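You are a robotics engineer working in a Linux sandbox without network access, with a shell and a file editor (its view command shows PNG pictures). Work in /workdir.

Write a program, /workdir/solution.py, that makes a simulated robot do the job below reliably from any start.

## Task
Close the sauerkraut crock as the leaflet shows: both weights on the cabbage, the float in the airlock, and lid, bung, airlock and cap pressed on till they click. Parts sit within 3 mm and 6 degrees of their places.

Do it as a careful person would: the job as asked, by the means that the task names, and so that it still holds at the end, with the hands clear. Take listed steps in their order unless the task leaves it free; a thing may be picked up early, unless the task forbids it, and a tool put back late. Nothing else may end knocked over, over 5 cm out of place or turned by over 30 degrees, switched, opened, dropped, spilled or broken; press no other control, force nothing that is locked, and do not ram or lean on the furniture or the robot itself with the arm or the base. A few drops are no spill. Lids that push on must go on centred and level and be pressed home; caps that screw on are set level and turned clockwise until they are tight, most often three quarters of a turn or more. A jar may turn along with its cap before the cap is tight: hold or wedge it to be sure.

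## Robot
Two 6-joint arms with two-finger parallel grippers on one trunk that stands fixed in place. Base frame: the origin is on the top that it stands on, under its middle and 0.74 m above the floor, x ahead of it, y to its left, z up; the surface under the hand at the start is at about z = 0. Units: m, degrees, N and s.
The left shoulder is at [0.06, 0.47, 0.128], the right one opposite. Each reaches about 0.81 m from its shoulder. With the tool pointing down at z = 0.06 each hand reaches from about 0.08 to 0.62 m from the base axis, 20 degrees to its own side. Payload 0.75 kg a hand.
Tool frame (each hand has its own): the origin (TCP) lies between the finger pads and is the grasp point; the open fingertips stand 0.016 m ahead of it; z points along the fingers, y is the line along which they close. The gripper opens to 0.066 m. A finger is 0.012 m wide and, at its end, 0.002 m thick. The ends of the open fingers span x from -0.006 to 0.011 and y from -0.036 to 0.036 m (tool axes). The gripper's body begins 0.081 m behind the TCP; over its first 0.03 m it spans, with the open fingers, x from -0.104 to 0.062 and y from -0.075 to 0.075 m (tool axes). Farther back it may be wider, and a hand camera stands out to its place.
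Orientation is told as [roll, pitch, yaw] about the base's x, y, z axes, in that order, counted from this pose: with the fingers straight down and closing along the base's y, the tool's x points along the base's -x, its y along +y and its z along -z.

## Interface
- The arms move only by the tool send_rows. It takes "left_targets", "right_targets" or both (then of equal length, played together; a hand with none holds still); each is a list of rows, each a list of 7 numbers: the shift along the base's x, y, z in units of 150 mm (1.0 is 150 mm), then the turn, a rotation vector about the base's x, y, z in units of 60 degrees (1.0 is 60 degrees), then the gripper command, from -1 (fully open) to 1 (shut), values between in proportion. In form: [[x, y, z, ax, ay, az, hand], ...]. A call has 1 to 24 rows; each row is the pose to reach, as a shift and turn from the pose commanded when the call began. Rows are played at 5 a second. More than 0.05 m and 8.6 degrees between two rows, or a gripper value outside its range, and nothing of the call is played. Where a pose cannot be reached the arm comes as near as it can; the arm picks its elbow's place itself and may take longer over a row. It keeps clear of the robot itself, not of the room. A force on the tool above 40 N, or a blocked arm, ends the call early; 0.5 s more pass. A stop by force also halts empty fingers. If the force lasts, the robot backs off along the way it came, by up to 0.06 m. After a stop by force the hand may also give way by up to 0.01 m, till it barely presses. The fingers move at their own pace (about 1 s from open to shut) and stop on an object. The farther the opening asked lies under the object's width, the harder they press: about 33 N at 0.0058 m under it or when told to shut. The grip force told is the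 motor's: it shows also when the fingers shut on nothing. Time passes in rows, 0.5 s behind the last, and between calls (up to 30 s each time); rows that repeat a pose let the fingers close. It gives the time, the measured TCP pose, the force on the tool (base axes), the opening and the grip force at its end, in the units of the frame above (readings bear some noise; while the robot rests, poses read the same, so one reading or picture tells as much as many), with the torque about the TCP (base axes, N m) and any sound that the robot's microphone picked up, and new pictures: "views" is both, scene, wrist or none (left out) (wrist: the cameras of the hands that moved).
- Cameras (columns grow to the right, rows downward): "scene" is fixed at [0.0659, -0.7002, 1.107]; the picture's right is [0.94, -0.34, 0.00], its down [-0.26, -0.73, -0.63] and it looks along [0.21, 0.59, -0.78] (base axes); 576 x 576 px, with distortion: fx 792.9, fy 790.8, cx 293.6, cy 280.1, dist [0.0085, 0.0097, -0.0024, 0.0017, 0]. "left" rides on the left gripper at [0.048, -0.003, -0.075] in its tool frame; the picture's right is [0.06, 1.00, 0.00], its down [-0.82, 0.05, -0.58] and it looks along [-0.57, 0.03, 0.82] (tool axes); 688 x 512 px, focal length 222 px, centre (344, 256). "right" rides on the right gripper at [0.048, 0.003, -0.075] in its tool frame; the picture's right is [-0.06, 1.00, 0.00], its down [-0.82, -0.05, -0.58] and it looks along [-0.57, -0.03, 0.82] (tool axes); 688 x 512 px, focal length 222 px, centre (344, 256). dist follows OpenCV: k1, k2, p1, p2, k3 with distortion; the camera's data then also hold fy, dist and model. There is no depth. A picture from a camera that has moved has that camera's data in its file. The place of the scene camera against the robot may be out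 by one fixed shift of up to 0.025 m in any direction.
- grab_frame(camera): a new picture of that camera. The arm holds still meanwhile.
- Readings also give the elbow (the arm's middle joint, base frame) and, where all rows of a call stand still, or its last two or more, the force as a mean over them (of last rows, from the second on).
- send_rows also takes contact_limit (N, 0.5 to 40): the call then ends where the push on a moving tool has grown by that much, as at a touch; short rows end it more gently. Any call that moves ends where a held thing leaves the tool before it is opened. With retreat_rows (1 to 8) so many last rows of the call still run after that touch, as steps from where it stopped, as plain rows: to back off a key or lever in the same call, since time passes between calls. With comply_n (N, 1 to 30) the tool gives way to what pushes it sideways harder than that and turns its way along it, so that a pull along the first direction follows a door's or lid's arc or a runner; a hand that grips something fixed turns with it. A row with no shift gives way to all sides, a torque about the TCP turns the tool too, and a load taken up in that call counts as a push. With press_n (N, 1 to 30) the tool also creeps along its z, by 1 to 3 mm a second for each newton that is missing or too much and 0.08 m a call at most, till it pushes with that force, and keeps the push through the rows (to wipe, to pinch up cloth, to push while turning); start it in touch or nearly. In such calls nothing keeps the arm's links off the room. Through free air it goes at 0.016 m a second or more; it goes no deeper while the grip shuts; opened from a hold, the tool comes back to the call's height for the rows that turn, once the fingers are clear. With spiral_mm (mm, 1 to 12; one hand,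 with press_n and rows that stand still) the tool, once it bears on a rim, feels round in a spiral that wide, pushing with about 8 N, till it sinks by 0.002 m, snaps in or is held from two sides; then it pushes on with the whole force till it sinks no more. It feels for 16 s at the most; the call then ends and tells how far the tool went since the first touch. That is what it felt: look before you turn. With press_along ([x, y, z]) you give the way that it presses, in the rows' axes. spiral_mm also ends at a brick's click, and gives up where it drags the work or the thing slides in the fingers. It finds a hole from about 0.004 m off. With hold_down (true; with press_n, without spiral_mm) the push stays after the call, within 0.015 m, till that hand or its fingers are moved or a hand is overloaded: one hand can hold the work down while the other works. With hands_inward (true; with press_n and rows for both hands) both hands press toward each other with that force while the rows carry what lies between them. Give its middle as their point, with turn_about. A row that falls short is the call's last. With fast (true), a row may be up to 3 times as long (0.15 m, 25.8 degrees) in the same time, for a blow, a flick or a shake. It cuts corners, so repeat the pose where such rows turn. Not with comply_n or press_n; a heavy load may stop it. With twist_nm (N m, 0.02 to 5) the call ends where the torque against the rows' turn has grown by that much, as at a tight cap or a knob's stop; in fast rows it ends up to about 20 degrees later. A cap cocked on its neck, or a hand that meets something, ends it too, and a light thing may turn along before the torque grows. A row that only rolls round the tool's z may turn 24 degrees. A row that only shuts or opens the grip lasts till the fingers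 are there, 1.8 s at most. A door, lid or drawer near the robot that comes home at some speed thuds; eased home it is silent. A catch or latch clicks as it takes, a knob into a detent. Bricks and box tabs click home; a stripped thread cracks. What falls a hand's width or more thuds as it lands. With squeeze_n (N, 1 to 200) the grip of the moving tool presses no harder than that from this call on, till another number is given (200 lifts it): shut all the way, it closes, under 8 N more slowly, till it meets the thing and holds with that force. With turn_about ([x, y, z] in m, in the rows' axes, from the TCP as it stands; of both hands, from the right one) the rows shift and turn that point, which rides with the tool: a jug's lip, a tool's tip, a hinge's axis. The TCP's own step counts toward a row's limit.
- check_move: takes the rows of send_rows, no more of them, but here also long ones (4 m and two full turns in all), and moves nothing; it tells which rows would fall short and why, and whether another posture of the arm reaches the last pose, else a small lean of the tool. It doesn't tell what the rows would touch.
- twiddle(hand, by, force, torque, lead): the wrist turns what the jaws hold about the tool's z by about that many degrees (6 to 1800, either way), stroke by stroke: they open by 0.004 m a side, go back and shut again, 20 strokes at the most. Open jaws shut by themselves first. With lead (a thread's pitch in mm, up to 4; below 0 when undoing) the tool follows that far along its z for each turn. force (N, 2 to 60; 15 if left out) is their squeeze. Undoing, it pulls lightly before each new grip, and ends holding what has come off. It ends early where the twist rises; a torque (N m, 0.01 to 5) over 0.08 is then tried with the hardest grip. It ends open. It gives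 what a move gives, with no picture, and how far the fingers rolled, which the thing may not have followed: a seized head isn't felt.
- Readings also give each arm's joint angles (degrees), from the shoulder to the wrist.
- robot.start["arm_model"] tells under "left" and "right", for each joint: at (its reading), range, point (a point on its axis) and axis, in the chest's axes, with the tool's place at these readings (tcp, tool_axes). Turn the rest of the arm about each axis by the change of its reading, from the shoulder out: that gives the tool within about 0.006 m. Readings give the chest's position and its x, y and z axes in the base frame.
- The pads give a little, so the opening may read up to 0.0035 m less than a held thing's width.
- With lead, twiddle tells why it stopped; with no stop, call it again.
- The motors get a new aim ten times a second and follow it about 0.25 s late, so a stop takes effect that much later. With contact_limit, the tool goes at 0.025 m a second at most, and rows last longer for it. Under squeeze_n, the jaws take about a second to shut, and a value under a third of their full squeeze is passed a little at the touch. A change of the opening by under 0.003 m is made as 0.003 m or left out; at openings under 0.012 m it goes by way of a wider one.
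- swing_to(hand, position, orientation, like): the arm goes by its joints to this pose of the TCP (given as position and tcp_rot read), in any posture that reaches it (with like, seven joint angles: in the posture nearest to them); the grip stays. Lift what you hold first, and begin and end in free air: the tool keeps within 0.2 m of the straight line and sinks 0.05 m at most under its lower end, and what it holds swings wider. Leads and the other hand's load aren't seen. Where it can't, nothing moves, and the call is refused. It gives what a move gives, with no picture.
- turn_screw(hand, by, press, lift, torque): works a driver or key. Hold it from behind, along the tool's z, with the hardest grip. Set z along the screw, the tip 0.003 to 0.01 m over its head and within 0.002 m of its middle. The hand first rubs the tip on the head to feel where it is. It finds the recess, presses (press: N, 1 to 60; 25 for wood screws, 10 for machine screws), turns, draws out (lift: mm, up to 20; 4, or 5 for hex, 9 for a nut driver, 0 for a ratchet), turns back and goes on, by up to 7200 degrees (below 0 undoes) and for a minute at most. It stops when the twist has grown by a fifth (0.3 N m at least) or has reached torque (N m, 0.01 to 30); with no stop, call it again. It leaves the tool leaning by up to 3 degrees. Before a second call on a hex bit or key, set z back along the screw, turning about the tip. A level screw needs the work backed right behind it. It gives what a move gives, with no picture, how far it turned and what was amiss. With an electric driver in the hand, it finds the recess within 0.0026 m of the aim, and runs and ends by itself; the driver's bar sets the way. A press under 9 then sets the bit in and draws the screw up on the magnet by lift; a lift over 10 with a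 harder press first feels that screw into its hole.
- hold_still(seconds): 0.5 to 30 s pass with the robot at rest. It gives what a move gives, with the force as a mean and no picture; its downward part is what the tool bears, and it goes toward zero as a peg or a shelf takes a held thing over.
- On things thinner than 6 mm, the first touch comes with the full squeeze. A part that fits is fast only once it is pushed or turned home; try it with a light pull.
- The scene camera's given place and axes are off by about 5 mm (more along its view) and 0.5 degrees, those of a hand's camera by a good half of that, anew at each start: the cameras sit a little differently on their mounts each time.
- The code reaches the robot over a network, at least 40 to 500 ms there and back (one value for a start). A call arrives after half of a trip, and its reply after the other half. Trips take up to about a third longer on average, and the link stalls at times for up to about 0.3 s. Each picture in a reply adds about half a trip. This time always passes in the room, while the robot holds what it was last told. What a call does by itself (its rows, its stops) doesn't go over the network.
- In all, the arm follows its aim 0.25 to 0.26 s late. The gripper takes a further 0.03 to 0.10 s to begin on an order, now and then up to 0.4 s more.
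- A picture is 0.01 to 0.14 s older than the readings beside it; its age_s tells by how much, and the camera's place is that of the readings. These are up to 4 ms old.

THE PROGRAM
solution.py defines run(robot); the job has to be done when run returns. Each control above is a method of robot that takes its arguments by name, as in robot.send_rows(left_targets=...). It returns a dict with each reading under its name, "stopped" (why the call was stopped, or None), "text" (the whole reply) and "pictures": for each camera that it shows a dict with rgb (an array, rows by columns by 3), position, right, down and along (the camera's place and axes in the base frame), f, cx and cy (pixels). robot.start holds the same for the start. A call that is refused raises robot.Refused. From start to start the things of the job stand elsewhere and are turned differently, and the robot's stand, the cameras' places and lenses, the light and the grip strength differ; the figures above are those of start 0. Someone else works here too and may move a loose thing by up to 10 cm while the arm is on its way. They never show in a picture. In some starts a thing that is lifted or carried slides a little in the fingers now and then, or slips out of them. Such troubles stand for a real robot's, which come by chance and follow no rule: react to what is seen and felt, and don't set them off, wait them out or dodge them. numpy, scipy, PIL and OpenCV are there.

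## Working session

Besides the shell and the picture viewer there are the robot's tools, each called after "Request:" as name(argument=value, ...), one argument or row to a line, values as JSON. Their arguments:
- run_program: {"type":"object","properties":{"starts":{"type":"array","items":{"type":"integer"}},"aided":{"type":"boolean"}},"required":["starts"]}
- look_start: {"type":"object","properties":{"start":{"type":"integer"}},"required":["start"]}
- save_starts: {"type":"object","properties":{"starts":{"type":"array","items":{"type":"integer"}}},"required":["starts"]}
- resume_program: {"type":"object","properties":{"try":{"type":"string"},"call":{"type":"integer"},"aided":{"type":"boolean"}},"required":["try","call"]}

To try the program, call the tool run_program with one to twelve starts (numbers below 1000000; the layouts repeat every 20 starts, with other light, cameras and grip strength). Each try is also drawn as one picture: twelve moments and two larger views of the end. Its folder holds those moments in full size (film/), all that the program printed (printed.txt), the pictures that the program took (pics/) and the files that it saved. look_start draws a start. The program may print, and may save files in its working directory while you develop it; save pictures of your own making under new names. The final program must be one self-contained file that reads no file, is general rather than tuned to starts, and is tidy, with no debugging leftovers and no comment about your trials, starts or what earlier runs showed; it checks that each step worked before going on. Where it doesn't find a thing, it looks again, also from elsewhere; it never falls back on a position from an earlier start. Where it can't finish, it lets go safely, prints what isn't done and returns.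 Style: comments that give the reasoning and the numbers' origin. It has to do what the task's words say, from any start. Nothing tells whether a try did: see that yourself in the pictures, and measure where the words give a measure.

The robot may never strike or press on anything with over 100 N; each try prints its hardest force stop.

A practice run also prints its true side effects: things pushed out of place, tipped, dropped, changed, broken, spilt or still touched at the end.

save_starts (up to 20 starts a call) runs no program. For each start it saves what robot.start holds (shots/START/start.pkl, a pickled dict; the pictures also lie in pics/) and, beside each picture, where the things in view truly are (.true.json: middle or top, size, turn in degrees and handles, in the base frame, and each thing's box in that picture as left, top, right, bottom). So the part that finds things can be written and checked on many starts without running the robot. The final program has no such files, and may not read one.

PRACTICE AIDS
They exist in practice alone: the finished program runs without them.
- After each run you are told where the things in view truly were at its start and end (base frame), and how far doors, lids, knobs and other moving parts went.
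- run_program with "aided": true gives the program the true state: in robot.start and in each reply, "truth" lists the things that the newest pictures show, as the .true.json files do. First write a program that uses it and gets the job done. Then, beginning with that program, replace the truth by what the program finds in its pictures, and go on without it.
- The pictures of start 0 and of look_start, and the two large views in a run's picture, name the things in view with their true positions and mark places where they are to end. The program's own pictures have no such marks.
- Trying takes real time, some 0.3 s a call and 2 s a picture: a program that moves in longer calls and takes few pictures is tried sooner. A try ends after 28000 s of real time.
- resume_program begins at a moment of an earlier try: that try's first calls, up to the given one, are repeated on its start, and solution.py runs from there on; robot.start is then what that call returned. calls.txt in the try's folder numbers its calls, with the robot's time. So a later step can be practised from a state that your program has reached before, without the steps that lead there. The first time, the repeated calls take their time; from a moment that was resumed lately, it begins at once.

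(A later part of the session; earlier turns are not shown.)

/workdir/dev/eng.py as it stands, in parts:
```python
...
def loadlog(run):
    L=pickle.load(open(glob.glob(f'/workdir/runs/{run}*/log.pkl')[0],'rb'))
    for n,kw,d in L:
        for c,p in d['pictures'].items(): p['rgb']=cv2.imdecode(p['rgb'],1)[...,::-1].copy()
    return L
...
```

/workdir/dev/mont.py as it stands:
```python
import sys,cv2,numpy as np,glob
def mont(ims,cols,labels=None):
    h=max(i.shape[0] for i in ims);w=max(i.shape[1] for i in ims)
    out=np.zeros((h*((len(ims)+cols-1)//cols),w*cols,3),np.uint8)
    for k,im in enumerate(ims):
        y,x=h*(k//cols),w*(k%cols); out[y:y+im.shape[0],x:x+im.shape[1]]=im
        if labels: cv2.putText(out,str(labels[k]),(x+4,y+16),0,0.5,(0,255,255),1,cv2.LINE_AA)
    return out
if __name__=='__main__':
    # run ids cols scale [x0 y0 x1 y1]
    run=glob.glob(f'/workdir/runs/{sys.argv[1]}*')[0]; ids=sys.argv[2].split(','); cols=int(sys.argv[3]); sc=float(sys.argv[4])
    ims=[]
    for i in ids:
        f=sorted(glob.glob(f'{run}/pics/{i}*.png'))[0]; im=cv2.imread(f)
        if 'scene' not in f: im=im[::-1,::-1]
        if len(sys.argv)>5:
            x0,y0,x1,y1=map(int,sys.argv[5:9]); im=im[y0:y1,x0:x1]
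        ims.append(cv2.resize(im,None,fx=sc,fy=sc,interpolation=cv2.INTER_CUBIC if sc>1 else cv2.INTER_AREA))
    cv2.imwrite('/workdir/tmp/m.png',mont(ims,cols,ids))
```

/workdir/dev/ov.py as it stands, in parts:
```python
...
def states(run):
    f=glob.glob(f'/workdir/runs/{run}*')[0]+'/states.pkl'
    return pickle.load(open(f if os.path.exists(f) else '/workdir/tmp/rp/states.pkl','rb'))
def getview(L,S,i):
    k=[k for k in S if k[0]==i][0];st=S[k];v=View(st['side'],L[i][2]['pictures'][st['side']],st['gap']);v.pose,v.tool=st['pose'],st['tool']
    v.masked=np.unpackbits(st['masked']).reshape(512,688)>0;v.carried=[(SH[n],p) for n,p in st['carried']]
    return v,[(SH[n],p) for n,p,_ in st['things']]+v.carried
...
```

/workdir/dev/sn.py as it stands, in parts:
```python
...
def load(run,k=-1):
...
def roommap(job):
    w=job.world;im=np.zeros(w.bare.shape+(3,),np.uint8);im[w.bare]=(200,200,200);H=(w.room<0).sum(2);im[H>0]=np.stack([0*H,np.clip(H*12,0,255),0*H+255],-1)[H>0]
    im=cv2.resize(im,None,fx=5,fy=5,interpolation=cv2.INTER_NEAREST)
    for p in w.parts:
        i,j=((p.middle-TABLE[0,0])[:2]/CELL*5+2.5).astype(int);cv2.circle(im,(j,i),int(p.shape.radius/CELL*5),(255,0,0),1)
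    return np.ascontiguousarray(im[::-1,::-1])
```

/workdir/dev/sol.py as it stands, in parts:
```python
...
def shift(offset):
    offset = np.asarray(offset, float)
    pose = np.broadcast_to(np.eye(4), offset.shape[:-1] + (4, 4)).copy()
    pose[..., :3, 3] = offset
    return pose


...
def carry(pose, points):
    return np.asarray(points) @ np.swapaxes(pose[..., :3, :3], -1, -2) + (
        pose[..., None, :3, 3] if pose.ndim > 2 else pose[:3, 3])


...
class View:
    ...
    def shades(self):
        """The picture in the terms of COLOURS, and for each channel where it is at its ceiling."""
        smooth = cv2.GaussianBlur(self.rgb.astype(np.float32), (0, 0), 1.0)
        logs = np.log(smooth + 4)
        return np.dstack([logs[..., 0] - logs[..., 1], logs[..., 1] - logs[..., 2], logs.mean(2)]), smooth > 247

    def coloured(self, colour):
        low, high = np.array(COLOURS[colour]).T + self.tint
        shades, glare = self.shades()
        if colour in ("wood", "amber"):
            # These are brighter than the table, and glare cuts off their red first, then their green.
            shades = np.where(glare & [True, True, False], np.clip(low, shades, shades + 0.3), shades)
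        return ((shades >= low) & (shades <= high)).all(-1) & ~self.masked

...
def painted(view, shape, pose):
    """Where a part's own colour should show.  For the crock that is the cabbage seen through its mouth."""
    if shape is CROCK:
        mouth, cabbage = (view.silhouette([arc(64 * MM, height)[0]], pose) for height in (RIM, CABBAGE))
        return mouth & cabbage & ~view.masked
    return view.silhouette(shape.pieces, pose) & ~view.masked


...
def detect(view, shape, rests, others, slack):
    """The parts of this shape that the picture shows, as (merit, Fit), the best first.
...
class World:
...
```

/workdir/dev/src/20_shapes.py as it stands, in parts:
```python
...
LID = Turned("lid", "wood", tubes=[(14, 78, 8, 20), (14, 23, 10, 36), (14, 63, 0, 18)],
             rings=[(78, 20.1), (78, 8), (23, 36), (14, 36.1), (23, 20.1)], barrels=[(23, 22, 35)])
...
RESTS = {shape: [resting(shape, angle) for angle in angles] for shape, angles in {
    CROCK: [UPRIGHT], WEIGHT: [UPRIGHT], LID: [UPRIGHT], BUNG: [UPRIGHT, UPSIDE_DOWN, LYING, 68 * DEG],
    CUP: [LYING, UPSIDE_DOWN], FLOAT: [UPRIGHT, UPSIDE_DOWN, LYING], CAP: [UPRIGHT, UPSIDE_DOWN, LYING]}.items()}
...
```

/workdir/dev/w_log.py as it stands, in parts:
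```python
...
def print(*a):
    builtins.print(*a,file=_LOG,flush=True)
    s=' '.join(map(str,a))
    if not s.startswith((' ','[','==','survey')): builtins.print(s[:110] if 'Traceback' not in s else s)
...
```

Request:
run_program(
  starts=[381,387,380,382,383,384,385,386,388,389,396,399],
  aided=true,
)

```text
start 381: the program ran to its end; ended at 585 s after 347 calls; force stops 0; side effects: none; picture: runs/030_start381/film.png
truly, at the start (base frame, m): sauerkraut crock middle [0.27, -0.017, 0.068], turned -96.0 degrees; crock weight middle [0.158, 0.263, 0.016], turned -49.0 degrees; crock weight middle [0.381, 0.202, 0.016], turned -50.0 degrees; airlock float middle [0.467, 0.056, 0.018], turned 6.0 degrees; crock lid middle [0.255, -0.289, 0.018], turned 30.0 degrees; rubber bung middle [0.213, 0.371, 0.013], turned -44.0 degrees; airlock cup middle [0.452, -0.017, 0.019], turned -152.0 degrees; airlock cap middle [0.56, 0.063, 0.008], turned 166.0 degrees
truly, at the end (base frame, m): sauerkraut crock middle [0.27, -0.017, 0.068], turned -96.0 degrees; crock lid middle [0.27, -0.017, 0.145], turned 46.0 degrees; rubber bung middle [0.27, -0.017, 0.162], turned -75.0 degrees; airlock cup middle [0.27, -0.017, 0.192], turned -120.0 degrees; airlock cap middle [0.27, -0.017, 0.226], turned 137.0 degrees; leaflet middle [0.667, 0.36, 0.133], turned -88.0 degrees; canning jar middle [0.7, -0.52, 0.083], turned -77.0 degrees
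aside airlock
The crock is closed.
END MB 198 cpu 55 t 585.0 calls 348

start 387: the program ran to its end; ended at 556 s after 322 calls; force stops 0; side effects: none; picture: runs/030_start387/film.png
truly, at the start (base frame, m): sauerkraut crock middle [0.25, -0.009, 0.068], turned 88.0 degrees; crock weight middle [0.091, 0.176, 0.016], turned 110.0 degrees; crock weight middle [0.247, 0.158, 0.016], turned -89.0 degrees; airlock float middle [0.313, 0.348, 0.018], turned 78.0 degrees; crock lid middle [0.127, -0.258, 0.018], turned 152.0 degrees; rubber bung middle [0.404, 0.103, 0.013], turned -37.0 degrees; airlock cup middle [0.49, -0.147, 0.019], turned 9.0 degrees; airlock cap middle [0.3, -0.357, 0.008], turned 121.0 degrees; leaflet middle [0.565, 0.197, 0.133], turned -86.0 degrees; mason jar middle [0.6, -0.39, 0.063], turned -99.0 degrees; mason jar middle [0.612, -0.5, 0.063], turned -88.0 degrees
truly, at the end (base frame, m): sauerkraut crock middle [0.25, -0.009, 0.068], turned 88.0 degrees; airlock float middle [0.249, -0.009, 0.207], turned 38.0 degrees; crock lid middle [0.25, -0.009, 0.145], turned -158.0 degrees; rubber bung middle [0.25, -0.009, 0.162], turned -46.0 degrees; airlock cup middle [0.25, -0.009, 0.192], turned -120.0 degrees; airlock cap middle [0.25, -0.009, 0.226], turned 150.0 degrees; mason jar middle [0.6, -0.39, 0.063], turned -99.0 degrees; mason jar middle [0.612, -0.5, 0.063], turned -88.0 degrees; canning jar middle [0.6, -0.62, 0.083], turned -77.0 degrees; leaflet middle [0.565, 0.197, 0.133], turned -86.0 degrees
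Setback: the lid isn't where it was
The crock is closed.
END MB 198 cpu 48 t 556.1 calls 323

start 380: the program ran to its end; ended at 566 s after 321 calls; force stops 0; side effects: none; picture: runs/030_start380/film.png
truly, at the start (base frame, m): sauerkraut crock middle [0.341, 0.085, 0.068], turned 61.0 degrees; crock weight middle [0.341, 0.34, 0.016], turned 21.0 degrees; crock weight middle [0.481, 0.448, 0.016], turned -11.0 degrees; airlock float middle [0.205, 0.469, 0.018], turned -35.0 degrees; crock lid middle [0.29, -0.219, 0.018], turned 116.0 degrees; rubber bung middle [0.361, 0.486, 0.013], turned -116.0 degrees; airlock cup middle [0.5, 0.171, 0.019], turned 73.0 degrees; airlock cap middle [0.568, -0.052, 0.008], turned -35.0 degrees
truly, at the end (base frame, m): sauerkraut crock middle [0.341, 0.085, 0.068], turned 61.0 degrees; airlock float middle [0.34, 0.084, 0.207], turned 66.0 degrees; crock lid middle [0.341, 0.085, 0.145], turned -33.0 degrees; rubber bung middle [0.341, 0.085, 0.162], turned -177.0 degrees; airlock cup middle [0.341, 0.085, 0.192], turned 126.0 degrees; airlock cap middle [0.341, 0.085, 0.226], turned 14.0 degrees; canning jar middle [0.7, -0.47, 0.083], turned -77.0 degrees
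The crock is closed.
END MB 197 cpu 43 t 566.0 calls 322

start 382: the program ran to its end; ended at 608 s after 346 calls; force stops 0; side effects: none; picture: runs/030_start382/film.png
truly, at the start (base frame, m): sauerkraut crock middle [0.193, 0.019, 0.068], turned 139.0 degrees; crock weight middle [0.434, 0.137, 0.016], turned 179.0 degrees; crock weight middle [0.394, -0.021, 0.016], turned 180.0 degrees; airlock float middle [0.315, 0.347, 0.018], turned -90.0 degrees; crock lid middle [0.31, -0.225, 0.018], turned -150.0 degrees; rubber bung middle [0.388, 0.278, 0.013], turned -162.0 degrees; airlock cup middle [0.569, -0.031, 0.019], turned 68.0 degrees; airlock cap middle [0.527, -0.308, 0.008], turned 157.0 degrees; leaflet middle [0.633, 0.245, 0.133], turned -88.0 degrees
truly, at the end (base frame, m): sauerkraut crock middle [0.193, 0.019, 0.068], turned 139.0 degrees; airlock float middle [0.191, 0.019, 0.207], turned -141.0 degrees; crock lid middle [0.193, 0.019, 0.145], turned -118.0 degrees; rubber bung middle [0.193, 0.019, 0.162], turned 151.0 degrees; airlock cup middle [0.193, 0.019, 0.192], turned -110.0 degrees; airlock cap middle [0.193, 0.019, 0.226], turned -125.0 degrees; leaflet middle [0.633, 0.245, 0.133], turned -88.0 degrees; canning jar middle [0.7, -0.52, 0.083], turned -77.0 degrees
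Setback: the airlock isn't where it was
The crock is closed.
END MB 208 cpu 56 t 608.1 calls 347

start 383: the program ran to its end; ended at 623 s after 344 calls; force stops 0; side effects: none; picture: runs/030_start383/film.png
truly, at the start (base frame, m): sauerkraut crock middle [0.178, 0.088, 0.068], turned 77.0 degrees; crock weight middle [0.26, 0.29, 0.016], turned -89.0 degrees; crock weight middle [0.357, 0.145, 0.016], turned 175.0 degrees; airlock float middle [0.403, 0.334, 0.018], turned 122.0 degrees; crock lid middle [0.243, -0.232, 0.018], turned 137.0 degrees; rubber bung middle [0.34, 0.221, 0.013], turned 10.0 degrees; airlock cup middle [0.608, 0.036, 0.019], turned 151.0 degrees; airlock cap middle [0.508, -0.253, 0.008], turned -171.0 degrees; mason jar middle [0.65, -0.24, 0.063], turned -99.0 degrees; leaflet middle [0.633, 0.354, 0.133], turned -85.0 degrees
truly, at the end (base frame, m): sauerkraut crock middle [0.178, 0.087, 0.068], turned 77.0 degrees; airlock float middle [0.178, 0.088, 0.207], turned 90.0 degrees; crock lid middle [0.178, 0.087, 0.145], turned 148.0 degrees; rubber bung middle [0.178, 0.087, 0.162], turned -10.0 degrees; airlock cup middle [0.178, 0.087, 0.192], turned 87.0 degrees; airlock cap middle [0.178, 0.087, 0.226], turned -132.0 degrees; leaflet middle [0.633, 0.354, 0.133], turned -85.0 degrees; canning jar middle [0.65, -0.47, 0.083], turned -77.0 degrees; mason jar middle [0.662, -0.35, 0.063], turned -88.0 degrees
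aside airlock
The crock is closed.
END MB 197 cpu 58 t 623.2 calls 345

start 384: the program ran to its end; ended at 727 s after 342 calls; force stops 0; side effects: none; picture: runs/030_start384/film.png
truly, at the start (base frame, m): sauerkraut crock middle [0.33, 0.027, 0.068], turned 93.0 degrees; crock weight middle [0.255, 0.352, 0.016], turned -55.0 degrees; crock weight middle [0.343, 0.228, 0.016], turned -10.0 degrees; airlock float middle [0.476, 0.177, 0.018], turned 129.0 degrees; crock lid middle [0.236, -0.205, 0.018], turned -124.0 degrees; rubber bung middle [0.174, -0.002, 0.013], turned 107.0 degrees; airlock cup middle [0.434, -0.35, 0.019], turned -71.0 degrees; airlock cap middle [0.481, 0.024, 0.008], turned 81.0 degrees; mason jar middle [0.65, -0.34, 0.063], turned -99.0 degrees
truly, at the end (base frame, m): sauerkraut crock middle [0.33, 0.027, 0.068], turned 93.0 degrees; airlock float middle [0.329, 0.027, 0.207], turned 117.0 degrees; crock lid middle [0.33, 0.027, 0.145], turned -124.0 degrees; rubber bung middle [0.33, 0.027, 0.162], turned 99.0 degrees; airlock cup middle [0.33, 0.027, 0.192], turned -110.0 degrees; airlock cap middle [0.33, 0.027, 0.226], turned 50.0 degrees; canning jar middle [0.65, -0.57, 0.083], turned -77.0 degrees; mason jar middle [0.662, -0.45, 0.063], turned -88.0 degrees; leaflet middle [0.635, 0.276, 0.133], turned -91.0 degrees; mason jar middle [0.65, -0.34, 0.063], turned -99.0 degrees
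Setback: the weight isn't where it was
The crock is closed.
END MB 198 cpu 48 t 727.2 calls 343

start 385: the program ran to its end; ended at 660 s after 373 calls; force stops 0; side effects: none; picture: runs/030_start385/film.png
truly, at the start (base frame, m): sauerkraut crock middle [0.214, -0.028, 0.068], turned 102.0 degrees; crock weight middle [0.163, 0.198, 0.016], turned -136.0 degrees; crock weight middle [0.303, 0.23, 0.016], turned 121.0 degrees; airlock float middle [0.412, 0.247, 0.018], turned 37.0 degrees; crock lid middle [0.1, -0.273, 0.018], turned -104.0 degrees; rubber bung middle [0.266, 0.367, 0.013], turned -29.0 degrees; airlock cup middle [0.353, 0.095, 0.019], turned 88.0 degrees; airlock cap middle [0.365, -0.251, 0.008], turned 169.0 degrees; leaflet middle [0.585, 0.292, 0.133], turned -84.0 degrees; mason jar middle [0.6, -0.29, 0.063], turned -99.0 degrees; mason jar middle [0.612, -0.4, 0.063], turned -88.0 degrees
truly, at the end (base frame, m): sauerkraut crock middle [0.214, -0.028, 0.068], turned 102.0 degrees; airlock float middle [0.215, -0.028, 0.207], turned 10.0 degrees; crock lid middle [0.214, -0.028, 0.145], turned 21.0 degrees; rubber bung middle [0.214, -0.028, 0.162], turned -79.0 degrees; airlock cup middle [0.214, -0.028, 0.192], turned 100.0 degrees; airlock cap middle [0.214, -0.028, 0.226], turned -22.0 degrees; canning jar middle [0.6, -0.52, 0.083], turned -77.0 degrees; leaflet middle [0.585, 0.292, 0.133], turned -84.0 degrees; mason jar middle [0.612, -0.4, 0.063], turned -88.0 degrees; mason jar middle [0.6, -0.29, 0.063], turned -99.0 degrees
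Setback: the left arm was stopped: stopped in row 8 (left hand): the held thing left the tool; the commanded p
Setback: the left arm was stopped: stopped in row 7 (left hand): the held thing left the tool; the commanded p
Setback: the lid isn't where it was
The crock is closed.
END MB 205 cpu 53 t 660.2 calls 374

start 386: the program ran to its end; ended at 554 s after 311 calls; force stops 0; side effects: none; picture: runs/030_start386/film.png
truly, at the start (base frame, m): sauerkraut crock middle [0.197, -0.115, 0.068], turned 8.0 degrees; crock weight middle [0.262, 0.123, 0.016], turned -159.0 degrees; crock weight middle [0.396, 0.298, 0.016], turned 32.0 degrees; airlock float middle [0.216, 0.296, 0.018], turned -71.0 degrees; crock lid middle [0.504, -0.1, 0.018], turned -88.0 degrees; rubber bung middle [0.41, 0.147, 0.013], turned 26.0 degrees; airlock cup middle [0.351, -0.008, 0.019], turned 129.0 degrees; airlock cap middle [0.262, -0.404, 0.008], turned 9.0 degrees; leaflet middle [0.591, 0.225, 0.133], turned -93.0 degrees; mason jar middle [0.6, -0.39, 0.063], turned -99.0 degrees
truly, at the end (base frame, m): sauerkraut crock middle [0.197, -0.115, 0.068], turned 8.0 degrees; airlock float middle [0.196, -0.116, 0.207], turned 99.0 degrees; crock lid middle [0.197, -0.115, 0.145], turned -58.0 degrees; rubber bung middle [0.197, -0.115, 0.162], turned 4.0 degrees; airlock cup middle [0.197, -0.115, 0.192], turned -107.0 degrees; airlock cap middle [0.197, -0.115, 0.226], turned 88.0 degrees; mason jar middle [0.6, -0.39, 0.063], turned -99.0 degrees; mason jar middle [0.612, -0.5, 0.063], turned -88.0 degrees; canning jar middle [0.6, -0.62, 0.083], turned -77.0 degrees; leaflet middle [0.591, 0.225, 0.133], turned -93.0 degrees
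The crock is closed.
END MB 197 cpu 47 t 553.9 calls 312

start 388: the program ran to its end; ended at 686 s after 365 calls; force stops 0; side effects: none; picture: runs/030_start388/film.png
truly, at the start (base frame, m): sauerkraut crock middle [0.384, 0.288, 0.068], turned 9.0 degrees; crock weight middle [0.404, 0.476, 0.016], turned -137.0 degrees; crock weight middle [0.422, 0.037, 0.016], turned 179.0 degrees; airlock float middle [0.186, 0.329, 0.018], turned 172.0 degrees; crock lid middle [0.271, -0.227, 0.018], turned 114.0 degrees; rubber bung middle [0.31, 0.11, 0.013], turned 156.0 degrees; airlock cup middle [0.649, -0.094, 0.019], turned -128.0 degrees; airlock cap middle [0.482, -0.25, 0.008], turned -82.0 degrees; leaflet middle [0.661, 0.323, 0.133], turned -92.0 degrees
truly, at the end (base frame, m): sauerkraut crock middle [0.383, 0.288, 0.068], turned 9.0 degrees; crock lid middle [0.383, 0.288, 0.145], turned 54.0 degrees; rubber bung middle [0.383, 0.288, 0.162], turned -174.0 degrees; airlock cup middle [0.383, 0.288, 0.192], turned 145.0 degrees; airlock cap middle [0.383, 0.288, 0.226], turned 93.0 degrees; leaflet middle [0.661, 0.323, 0.133], turned -92.0 degrees; canning jar middle [0.7, -0.52, 0.083], turned -77.0 degrees
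aside airlock
aside cap
The crock is closed.
END MB 197 cpu 60 t 686.3 calls 366

start 389: the program ran to its end; ended at 712 s after 363 calls; force stops 0; side effects: none; picture: runs/030_start389/film.png
truly, at the start (base frame, m): sauerkraut crock middle [0.342, 0.058, 0.068], turned -137.0 degrees; crock weight middle [0.422, 0.485, 0.016], turned 19.0 degrees; crock weight middle [0.433, 0.272, 0.016], turned 138.0 degrees; airlock float middle [0.243, 0.302, 0.018], turned 48.0 degrees; crock lid middle [0.205, -0.252, 0.018], turned -166.0 degrees; rubber bung middle [0.3, 0.303, 0.013], turned 153.0 degrees; airlock cup middle [0.544, -0.005, 0.019], turned 177.0 degrees; airlock cap middle [0.478, -0.235, 0.008], turned -173.0 degrees
truly, at the end (base frame, m): sauerkraut crock middle [0.342, 0.058, 0.068], turned -137.0 degrees; airlock float middle [0.342, 0.059, 0.207], turned 38.0 degrees; crock lid middle [0.342, 0.058, 0.145], turned 43.0 degrees; rubber bung middle [0.342, 0.058, 0.162], turned 134.0 degrees; airlock cup middle [0.342, 0.058, 0.192], turned -131.0 degrees; airlock cap middle [0.342, 0.058, 0.226], turned 105.0 degrees; canning jar middle [0.7, -0.52, 0.083], turned -77.0 degrees; leaflet middle [0.709, 0.335, 0.133], turned -89.0 degrees
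aside airlock
Setback: the right arm was stopped: stopped in row 8 (right hand): the held thing left the tool; the commanded
The crock is closed.
END MB 212 cpu 57 t 711.9 calls 364

start 396: the program ran to its end; ended at 467 s after 207 calls; force stops 0; side effects: none; picture: runs/030_start396/film.png
truly, at the start (base frame, m): sauerkraut crock middle [0.308, -0.076, 0.068], turned 48.0 degrees; crock weight middle [0.326, 0.115, 0.016], turned 81.0 degrees; crock weight middle [0.284, 0.344, 0.016], turned 135.0 degrees; airlock float middle [0.219, 0.12, 0.018], turned 76.0 degrees; crock lid middle [0.182, -0.307, 0.018], turned -76.0 degrees; rubber bung middle [0.489, 0.121, 0.013], turned -71.0 degrees; airlock cup middle [0.586, -0.195, 0.019], turned -137.0 degrees; airlock cap middle [0.421, -0.282, 0.008], turned -17.0 degrees; leaflet middle [0.677, 0.177, 0.133], turned -89.0 degrees; mason jar middle [0.7, -0.39, 0.063], turned -99.0 degrees
truly, at the end (base frame, m): sauerkraut crock middle [0.308, -0.076, 0.068], turned 48.0 degrees; crock weight middle [0.337, -0.062, 0.114], turned -60.0 degrees; crock weight middle [0.28, -0.09, 0.114], turned 120.0 degrees; airlock float middle [0.219, 0.12, 0.018], turned 76.0 degrees; crock lid middle [0.182, -0.307, 0.018], turned -76.0 degrees; rubber bung middle [0.489, 0.121, 0.013], turned -71.0 degrees; airlock cup middle [0.586, -0.195, 0.019], turned -137.0 degrees; airlock cap middle [0.421, -0.282, 0.008], turned -17.0 degrees
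Setback: the left arm was stopped: stopped in row 10 (left hand): the held thing left the tool; the commanded 
aside weight
Setback: the lid lies where neither hand can take it to its place
Setback: the lid lies where neither hand can take it to its place
Setback: the lid lies where neither hand can take it to its place
Setback: the lid lies where neither hand can take it to its place
Setback: the lid lies where neither hand can take it to its place
Setback: the lid lies where neither hand can take it to its place
Not done: the lid isn't in its place; the bung isn't in its place; the airlock isn't in its place; the float i
END MB 220 cpu 49 t 467.2 calls 208

start 399: the program ran to its end; ended at 637 s after 352 calls; force stops 0; side effects: none; picture: runs/030_start399/film.png
truly, at the start (base frame, m): sauerkraut crock middle [0.359, -0.086, 0.068], turned 178.0 degrees; crock weight middle [0.307, 0.186, 0.016], turned 15.0 degrees; crock weight middle [0.318, 0.377, 0.016], turned 97.0 degrees; airlock float middle [0.475, 0.044, 0.018], turned 157.0 degrees; crock lid middle [0.332, -0.366, 0.018], turned 175.0 degrees; rubber bung middle [0.512, 0.288, 0.013], turned 81.0 degrees; airlock cup middle [0.613, -0.219, 0.019], turned 136.0 degrees; airlock cap middle [0.546, -0.35, 0.008], turned -137.0 degrees; leaflet middle [0.684, 0.18, 0.133], turned -91.0 degrees; mason jar middle [0.7, -0.39, 0.063], turned -99.0 degrees
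truly, at the end (base frame, m): sauerkraut crock middle [0.359, -0.085, 0.068], turned 178.0 degrees; airlock float middle [0.36, -0.085, 0.207], turned -174.0 degrees; crock lid middle [0.359, -0.085, 0.145], turned -154.0 degrees; rubber bung middle [0.359, -0.085, 0.162], turned 152.0 degrees; airlock cup middle [0.359, -0.085, 0.192], turned -108.0 degrees; airlock cap middle [0.359, -0.085, 0.226], turned -117.0 degrees
Setback: the weight isn't where it was
aside airlock
The crock is closed.
END MB 198 cpu 57 t 636.9 calls 353
```

```bash
cd /workdir/dev; cut -c1-230 ../runs/030_start396/detail.txt | grep -v '^     press' | head -90
```

```text
survey cpu 21 89.8
   crock [311. -75.  68.] 13 err[2.8 0.8 0.2] tilt 0.2/0
   weight [333. 115.   7.] 10 err[ 2.2  0.5 -0.8] tilt 0.1/0
   weight [290. 349.   7.] 11 err[ 2.2  1.6 -1.1] tilt 0.1/0
   cap [ 423. -281.    8.] 8 err[ 2.4  1.3 -0.1] tilt 0.1/0
   bung [492. 123.  13.] 8 err[ 2.9  1.5 -0.2] tilt 0.1/0
   float [222. 120.  18.] 6 err[ 2.8  0.5 -0. ] tilt 0.2/0
   airlock [ 589. -193.   18.] 6 err[ 2.8  1.7 -0.7] tilt 90.1/90
   left dq [0.19, 0.24, -0.15, -0.94, -1.11, -0.7] sd [0.16, 0.09, 0.13, 0.03, 0.11, 0.4] mount [0.3 1.  0. ]mm [ 0.2 -0.1 -0. ]deg base [-2.   2.2  2.1] 1.0
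   right dq [-0.65, 0.12, 0.06, 1.81, -0.68, 1.47] sd [0.16, 0.09, 0.15, 0.03, 0.11, 0.4] mount [-0.3  0.9 -0.4]mm [-0.2  0.   0. ]deg base [0.5 0.  2.3] 1.0
== take weight left  2.0 lean 20 at [333. 115.   7.] to [311. -75.  99.]
[35] t118 look l gap 26.9 | weight err[ 2.2  0.6 -0.9] tilt 0.2/0 sup 0.94
[37] t120 look l gap 26.9 | weight err[ 2.2  0.7 -0.9] tilt 0.3/0 sup 0.95
   lower 0.0 from [ 0.1 -0.5 30.9] via [-0.1 -0.7 22.1] [ 0.3  0.7 12.6] [0.4 0.8 3.8] [-0.8 -0.1  0. ] ang [0.3 0.1 0.1] F[-1.6  2.7  3. ]
  [44] send_rows: stopped in row 10 (left hand): the held thing left the tool; the commanded pose is now the measured one []
Setback: the left arm was stopped: stopped in row 10 (left hand): the held thing left the tool; the commanded pose is now the measured one
   glide miss [ 1.8 -2.3  9. ]mm [-1.1 -0.8  0.2]deg F[-0.1  0.3 -4.7]
   found [49..52] weight level [332. 113.   7.] err[ 2.7  1.1 -0.7] tilt 0.0/0
== take weight left  2.2 lean 20 at [290. 349.   7.] to [311. -75.  99.]
[56] t165 look l gap 26.9 | weight err[ 2.3  1.5 -1.1] tilt 0.2/0 sup 0.89
[58] t167 look l gap 26.9 | weight err[ 2.3  1.6 -1.1] tilt 0.3/0 sup 0.93
   lower 0.2 from [-0.3 -0.9 29.8] via [ 0.1 -0.7 23.5] [-0.4  0.6 14.7] [0.2 1.1 6.5] [0.8 0.2 1.5] [0.7 0.4 0.2] ang [0.1 0.1 0.3] F[-1.2 -0.5  2. ]
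[67] t180 look l gap 13.6 | held weight err[ 2.6  1.8 -1.5] tilt 2.1/0 sup 0.88 slid [ 0.4  0.1 -5.9]mm [ 1.1  0.5 -0.2]deg
== aside weight
[69] t182 look l gap 13.6 | held weight err[ 2.6  2.9 -2. ] tilt 0.2/2 sup 0.91 slid [ 0. -0.  0.]mm [0. 0. 0.]deg
   lower 0.5 from [-1.1 -0.2 30.7] via [-0.4 -1.  26. ] [ 0.3  0.5 16.3] [0.2 0.8 7.2] [-0.3 -1.7  2.3] [-0.1 -0.4  0.5] ang [0.3 0.1 0.1] F[-0.8 -0.1  3.3]
[78] t198 look l gap 66.0 | weight err[ 3.4  0.9 -1. ] tilt 0.1/0 sup 0.89
== take weight left  2.1 lean 20 at [321. 298.   7.] to [311. -75.  99.]
[81] t202 look l gap 26.9 | weight err[ 3.5  0.9 -1.1] tilt 0.3/0 sup 0.93
[83] t205 look l gap 26.9 | weight err[ 3.6  0.9 -1.2] tilt 0.3/0 sup 0.95
   lower 0.9 from [-0.1  1.2 29.4] via [ 0.1  0.3 19.8] [ 0.5  0.1 11. ] [-0.4 -0.6  3.3] [-0.4 -0.3  0.9] ang [-0.5  0.5 -0.3] F[ 1.  -2.1  2.3]
[91] t216 look l gap 13.6 | held weight err[ 4.3 -0.5 -0.7] tilt 0.6/0 sup 0.90 slid [0.1 0.  0. ]mm [-0.1  0.   0. ]deg
== insert weight at 98.8 q [-69.  39.  51.   4.  71.  -9.] lean 20
[94] t224 look l gap 13.6 | crock err[2.9 0.9 0.3] tilt 0.2/0 sup 0.88 | held weight err[ 4.7 -0.6  0.4] tilt 0.2/1 sup 0.88 slid [-0.2  0.  -0. ]mm [-0.  -0.1  0.1]deg
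   lower -1.2 from [-6.  11.2 27.1] via [-1.8  2.8 20.9] [-1.3  0.9 12.3] [0.6 0.6 4.6] [-0.6 -0.2 -1.2] ang [ 0.2 -0.5  0. ] F[-1.6  5.  -2.7]
[99] t230 look l gap 13.6 | crock err[3.  0.9 0.3] tilt 0.2/0 sup 0.96 | held weight err[ 4.  -0.5 -0.4] tilt 0.6/1 sup 0.84 slid [ 0.1 -0.  -0. ]mm [-0.1 -0.1  0. ]deg
   lower -1.9 from [-0.5  0.4 17.8] via [ 0.1 -1.  17.7] [ 0.6  0.  11.9] [0.1 1.3 4.6] [-0.8  0.6  4.7] [ 1.  -0.6  4.6] [ 1.1  0.  -1.8] [ 0.2  0.5 -1.9] ang [0.2 0.3 0.2] F[ 3.5 -8.1 -2.3]
   lower -0.1 from [ 2.   1.5 23.1] via [-0.7 -0.4 20.6] [-1.  -0.6 16.5] [-0.8 -1.2 10.7] [1.3 0.5 4.2] [0.1 0.  2.2] [ 0.3 -0.3  1.6] [-0.1 -0.4 -0.1] ang [ 0.1 -0.2 -0.2] F[  4.9 -13.    3.2]
[117] t259 look l gap 66.0 | weight err[ 3.3  0.2 -0.1] tilt 0.1/0 sup 0.81
   sits weight True [-0.5  1.2 -0.3]mm [  0.1  -0.  120.1]deg
== take weight left  2.8 lean 20 at [332. 113.   8.] to [311. -75.  99.]
   relocate weight [-0.1 -1.2 -0.8]mm [ 0.2 -0.3 -2.2]deg
[121] t271 look l gap 26.9 | weight err[ 2.8  1.  -0.9] tilt 0.1/0 sup 0.97
[123] t273 look l gap 26.9 | weight err[ 3.   0.9 -0.8] tilt 0.2/0 sup 0.89
   lower 0.4 from [-0.5 -0.3 30. ] via [-1.4  0.5 19.9] [-0.8 -0.4 11.8] [0.2 0.  3. ] [ 0.1 -0.1  0.4] ang [ 0.3 -0.1 -0.1] F[ 1.7 -1.1  4.7]
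[131] t285 look l gap 13.6 | held weight err[ 3.9  0.1 -1.2] tilt 0.7/0 sup 0.90 slid [ 0.3  0.1 -0.3]mm [ 0.  -0.   0.3]deg
== insert weight at 98.9 q [-63.  38.  52.   2.  71.  -2.] lean 20
[134] t296 look l gap 13.6 | crock err[3.  0.7 0.4] tilt 0.3/0 sup 0.96 | held weight err[ 2.3  1.9 -0.8] tilt 0.0/1 sup 0.83 slid [-0.1 -0.1  0. ]mm [ 0.  -0.1 -0. ]deg
   lower -0.7 from [-4.6 11.3 29.9] via [-1.4  3.  22.3] [-0.7  0.7 13.3] [-0.6  0.1  1.7] [-0.6  0.  -0.7] ang [ 0.1 -0.1 -0.2] F[-2.8  5.4 -2.5]
[139] t303 look l gap 13.6 | crock err[3.  0.8 0.4] tilt 0.3/0 sup 0.93 | held weight err[ 2.2  2.  -0.3] tilt 0.1/1 sup 0.82 slid [-0.4  0.   0.1]mm [-0.  -0.1  0. ]deg
   lower -4.6 from [-0.6  0.5 18.5] via [ 0.9  0.2 18.5] [ 0.1 -0.5 10.8] [-0.1 -0.7  7.4] [-0.8 -0.4  4.4] [ 0.3 -0.6  2.3] [ 0.4  0.8 -4.6] ang [ 0.5 -0.2 -0. ] F[  7.4 -12.6   0.8]
   lower -0.0 from [-1.2 -0.1 20.4] via [-1.2 -0.5 14.7] [ 1.   1.2 10.7] [ 0.4 -0.1  6.4] [ 0.6 -0.3  3.3] [-0.  -0.3  2.3] [ 0.2 -0.4  1.8] [ 0.5 -0.9  0.1] [ 0.7 -0.7 -0. ] ang [-0.2 -0.1 -0.2] F[  5.9 -13.5   3.1]
[157] t331 look l gap 66.0 | weight err[1.9 2.9 0.2] tilt 0.3/0 sup 0.88
   sits weight True [0.4 0.5 0. ]mm [ -0.3  -0.1 -60.3]deg
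   found [158..167] lid level [ 184. -307.   19.] err[ 2.2 -0.4  0.6] tilt 0.5/0
Setback: the lid lies where neither hand can take it to its place
   found [171..175] lid level [ 184. -306.   18.] err[2.2 1.  0.1] tilt 0.1/0
Setback: the lid lies where neither hand can take it to its place
   found [179..182] lid level [ 184. -306.   18.] err[2.1 0.8 0.1] tilt 0.2/0
Setback: the lid lies where neither hand can take it to its place
   found [186..189] lid level [ 184. -306.   18.] err[2.2 1.  0.1] tilt 0.1/0
Setback: the lid lies where neither hand can take it to its place
   found [193..196] lid level [ 184. -306.   18.] err[2.3 1.1 0. ] tilt 0.1/0
Setback: the lid lies where neither hand can take it to its place
   found [200..203] lid level [ 184. -306.   18.] err[2.3 1.1 0.1] tilt 0.1/0
Setback: the lid lies where neither hand can take it to its place
Not done: the lid isn't in its place; the bung isn't in its place; the airlock isn't in its place; the float isn't in its place; the cap isn't in its place.
END MB 220 cpu 49 t 467.2 calls 208
```

View /workdir/runs/030_start396/film.png

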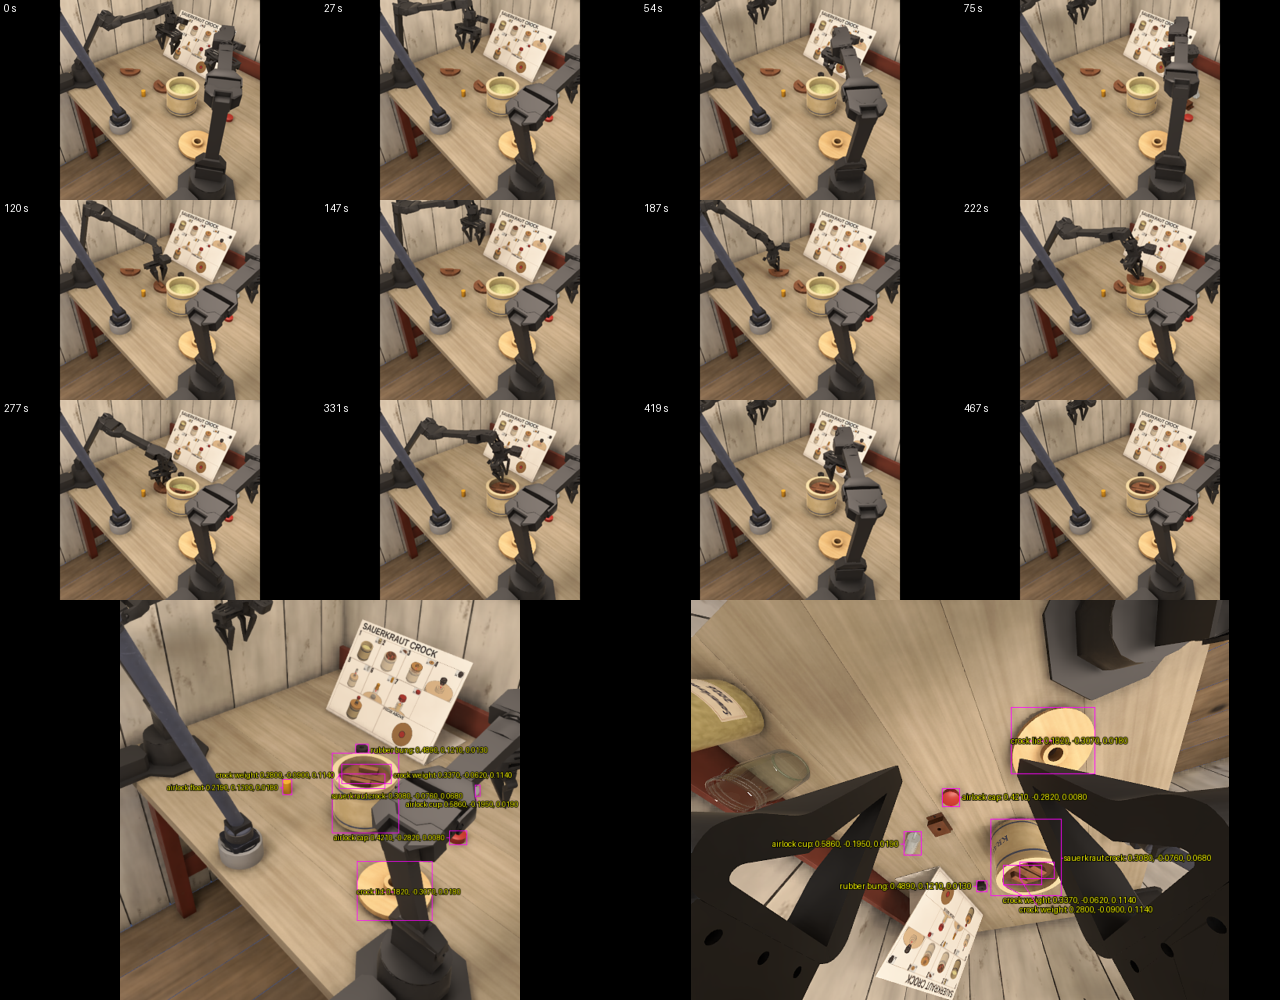

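```bash
cd /workdir/dev; cat ov.py; cat tl.py; cat > w1.py <<'EOF'
from sn import *
job=load('030_start396');cv2.imwrite('/workdir/tmp/room.png',roommap(job))
L=pickle.load(open('/workdir/runs/030_start396/log.pkl','rb'))
print([(i,list(l[2]['pictures'])) for i,l in enumerate(L) if l[2]['pictures']][:16])
EOF
python w1.py
```

```text
# python3 ov.py RUN calls cols scale [x0 y0 x1 y1]   overlay of the believed state
from tl import *
import os
SH={s.name:s for s in NM}
_s=CROCK;SH['crock135']=CROCK
for _t in STEPS:
    if _t.push: _s=_s.topped(_t.shape,_t.seat);SH['crock%d'%round(_s.height*1e3)]=_s
def states(run):
    f=glob.glob(f'/workdir/runs/{run}*')[0]+'/states.pkl'
    return pickle.load(open(f if os.path.exists(f) else '/workdir/tmp/rp/states.pkl','rb'))
def getview(L,S,i):
    k=[k for k in S if k[0]==i][0];st=S[k];v=View(st['side'],L[i][2]['pictures'][st['side']],st['gap']);v.pose,v.tool=st['pose'],st['tool']
    v.masked=np.unpackbits(st['masked']).reshape(512,688)>0;v.carried=[(SH[n],p) for n,p in st['carried']]
    return v,[(SH[n],p) for n,p,_ in st['things']]+v.carried
if __name__=='__main__':
    L=eng.loadlog(sys.argv[1]);S=states(sys.argv[1]);sc=float(sys.argv[4]);ims=[];ids=sys.argv[2].split(',')
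    for i in ids:
        raw=i.endswith('r');i=int(i.rstrip('r'))
        if any(k[0]==i for k in S): v,th=getview(L,S,i);im=draw(v,[] if raw else th,sc)
        else: im=cv2.resize(list(L[i][2]['pictures'].values())[0]['rgb'][::-1,::-1,::-1],None,fx=sc,fy=sc,interpolation=cv2.INTER_CUBIC)
        if len(sys.argv)>5: x0,y0,x1,y1=[int(int(a)*sc) for a in sys.argv[5:9]];im=im[y0:y1,x0:x1]
        ims.append(im)
    cv2.imwrite('/workdir/tmp/m.png',mont(ims,int(sys.argv[3]),ids))
from sol import *
import sol,pickle,json,time,eng,glob,sys
from mont import mont
np.set_printoptions(precision=2,suppress=True,linewidth=200)
NM={CROCK:'sauerkraut crock',WEIGHT:'crock weight',LID:'crock lid',BUNG:'rubber bung',CUP:'airlock cup',FLOAT:'airlock float',CAP:'airlock cap'}
def centre(shape,pose): return carry(pose,[0,.0315,.0153]) if shape is WEIGHT else carry(pose,shape.middle)
def terr(shape,pose,truth):
    c=centre(shape,pose);T=[np.array(t['centre']) for t in truth if t['name']==NM[shape]]
    return min((c-t for t in T),key=norm)*1e3 if T else np.full(3,np.nan)
def draw(view,things,scale=1,others=()):
    im=cv2.resize(view.rgb[...,::-1],None,fx=scale,fy=scale,interpolation=cv2.INTER_CUBIC)
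    for sh,p in things:
        _,px,_=view.visible_edges(sh,p,[t for t in things if t[1] is not p])
        for x,y in (px+.5)*scale-.5: cv2.circle(im,(int(round(x)),int(round(y))),0 if scale<2 else 1,(255,0,255),-1)
    return np.ascontiguousarray(im[::-1,::-1])
[(0, ['scene', 'right', 'left']), (4, ['left']), (7, ['left']), (10, ['left']), (12, ['left']), (15, ['left']), (17, ['left']), (19, ['right']), (22, ['right']), (25, ['right']), (27, ['right']), (30, ['right']), (32, ['right']), (35, ['left']), (37, ['left']), (43, ['left'])]
```

View /workdir/tmp/room.png

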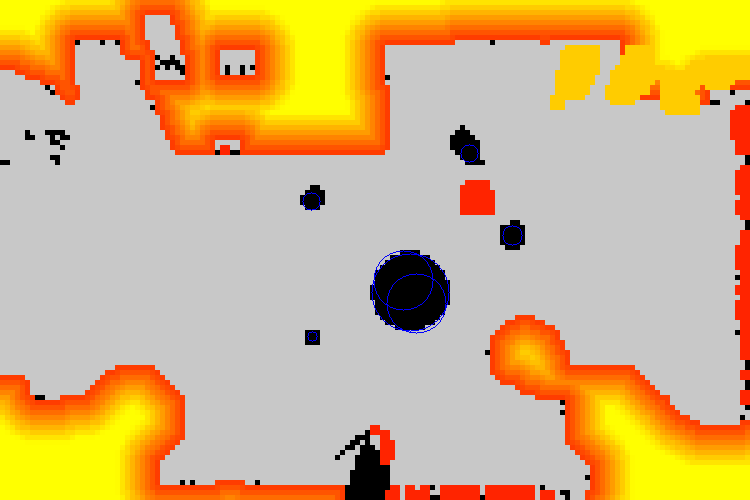

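```bash
cd /workdir/dev; python ov.py 030_start396 19r,22r,25r,27r,30r,32r 3 0.7
```

```text
(no output)
```

View /workdir/tmp/m.png

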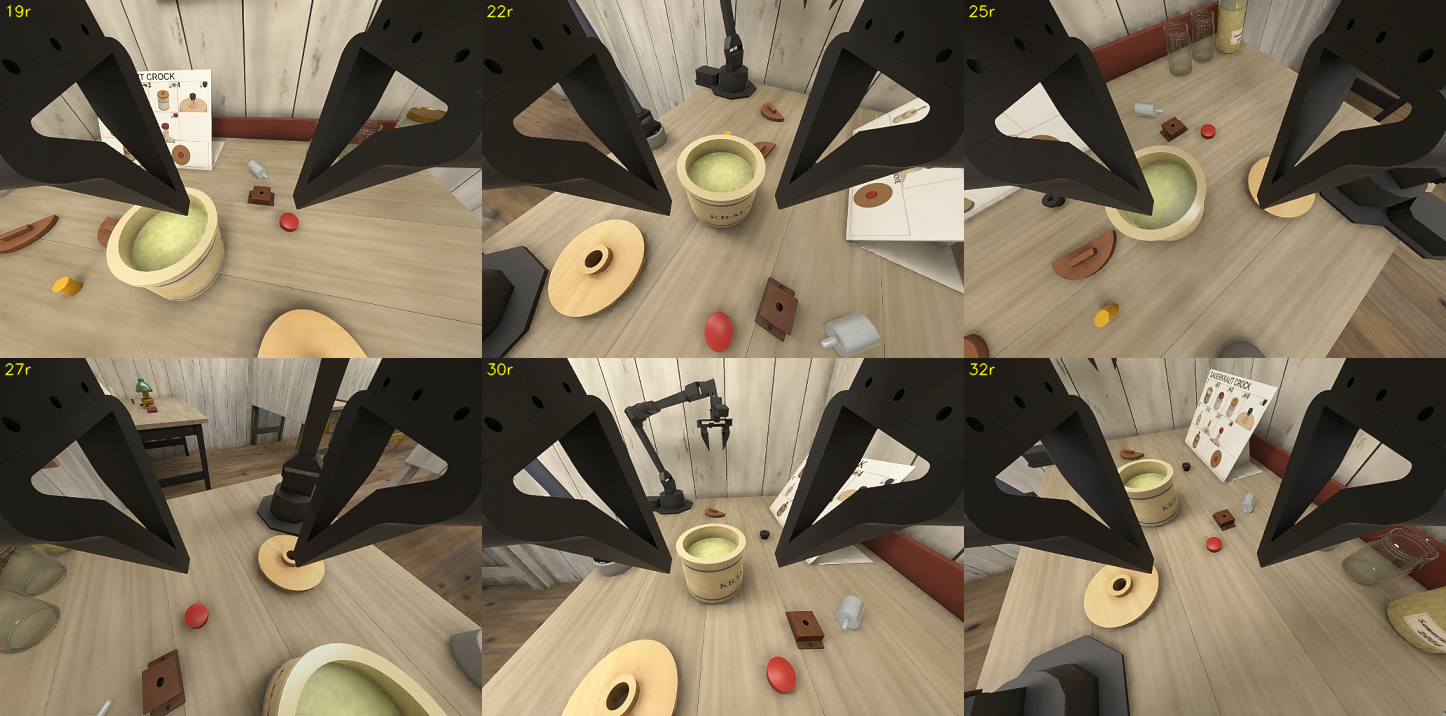

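```bash
cd /workdir/dev; cat replay.py | head -60; cat rp2.py | head -40; cat > w2.py <<'EOF'
from sn import *
import ov
run=sys.argv[1];L=eng.loadlog(run);S=ov.states(run);w=World();V=[]
for k in S:
    if k[0]>33 or k[0]==0: continue
    v,th=ov.getview(L,S,k[0]);V.append((k[0],v,th))
job=load(run,0);w=job.world
ims=[]
for i,v,th in V:
    v.tint=np.median(w.tints[v.side],axis=0)
    T=[t for l in L if l[2].get('truth') for t in l[2]['truth'] if t['name']=='crock lid'][0]
    pose=shift(np.array(T['centre'])*[1,1,0]+[.002,.001,0])
    m=painted(v,LID,pose)
    if m.sum()<300: continue
    sh,gl=v.shades();s=sh[m]-v.tint
    print(i,m.sum(),'tint',v.tint,'pct',np.percentile(s,[10,50,90],axis=0).T.round(2).tolist(),'col',v.coloured('wood')[m].mean().round(2),[(round(a,2),carry(r.pose,LID.middle).round(3)) for a,r in detect(v,LID,RESTS[LID],th,(.004,.02))])
    im=v.rgb[...,::-1].copy();im[v.coloured('wood')]=(255,0,255);ims.append(cv2.resize(im[::-1,::-1],None,fx=.6,fy=.6))
cv2.imwrite('/workdir/tmp/m.png',mont(ims,3))
EOF
python w2.py 030_start396
```

```text
# replays a logged run through the current ../solution.py (open loop)
import sys,os,glob,eng
sys.path.insert(0,'/workdir');import solution
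run=glob.glob(f'/workdir/runs/{sys.argv[1]}*')[0];L=eng.loadlog(sys.argv[1])
class Fake:
    class Refused(Exception): pass
    def __init__(s): s.start=L[0][2];s.i=0
    def __getattr__(s,name):
        def f(**kw):
            s.i+=1;assert L[s.i][0]==name,(s.i,name,L[s.i][0]);return L[s.i][2]
        return f
os.makedirs('/workdir/tmp/rp',exist_ok=True);os.chdir('/workdir/tmp/rp');solution.run(Fake())
exec(open('replay.py').read().split("os.makedirs")[0])
import io,contextlib,numpy as np
from solution import *
os.makedirs('/workdir/tmp/rp',exist_ok=True);os.chdir('/workdir/tmp/rp')
Ws=[];_i=World.__init__
def ini(s): _i(s);Ws.append(s)
World.__init__=ini
calls={};_r=World.record
def rec(s,view,part,result): _r(s,view,part,result);calls[id(part.sightings[-1][2])]=(view.call[0],result.support,result.seen)
World.record=rec
with contextlib.redirect_stdout(io.StringIO()),contextlib.redirect_stderr(io.StringIO()): solution.run(Fake())
W=Ws[0];rows={}
for p in W.parts+W.past:
    for side,q,seen,w in p.sightings:
        m=to_twist(inv(p.pose)@W.camera(side,q)@seen);c=calls[id(seen)]
        rows.setdefault((c[0],side[0]),[]).append(f'{p.shape.name[:3]} {m@w@m:.0f}/{c[1]:.2f}')
for k in sorted(rows): print(k,' '.join(rows[k]))
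4 2394 tint [0.15 0.25 5.05] pct [[0.01, 0.04, 0.21], [0.1, 0.13, 0.36], [-0.71, 0.16, 0.19]] col 0.06 []
7 1720 tint [0.15 0.25 5.05] pct [[-0.14, -0.05, 0.02], [-0.16, 0.11, 0.36], [-0.5, 0.02, 0.45]] col 0.26 []
15 984 tint [0.15 0.25 5.05] pct [[-0.13, -0.04, 0.03], [-0.16, 0.09, 0.33], [-0.42, 0.22, 0.44]] col 0.37 []
17 405 tint [0.15 0.25 5.05] pct [[-0.09, -0.01, 0.04], [-0.05, 0.06, 0.32], [-0.44, -0.02, 0.37]] col 0.04 []
19 7678 tint [0.11 0.22 4.99] pct [[0.06, 0.08, 0.09], [0.14, 0.17, 0.19], [0.13, 0.2, 0.25]] col 0.94 []
22 14058 tint [0.11 0.22 4.99] pct [[0.01, 0.05, 0.1], [0.09, 0.12, 0.17], [-0.13, 0.27, 0.33]] col 0.3 []
25 1452 tint [0.11 0.22 4.99] pct [[0.02, 0.06, 0.09], [0.11, 0.15, 0.19], [-0.33, 0.13, 0.2]] col 0.5 []
27 4462 tint [0.11 0.22 4.99] pct [[0.02, 0.06, 0.11], [0.11, 0.14, 0.2], [-0.39, 0.14, 0.21]] col 0.53 []
30 13388 tint [0.11 0.22 4.99] pct [[-0.02, 0.03, 0.1], [0.08, 0.11, 0.15], [-0.21, 0.33, 0.4]] col 0.59 []
32 6787 tint [0.11 0.22 4.99] pct [[-0.01, 0.01, 0.1], [0.08, 0.1, 0.17], [-0.27, 0.28, 0.31]] col 0.14 []
```

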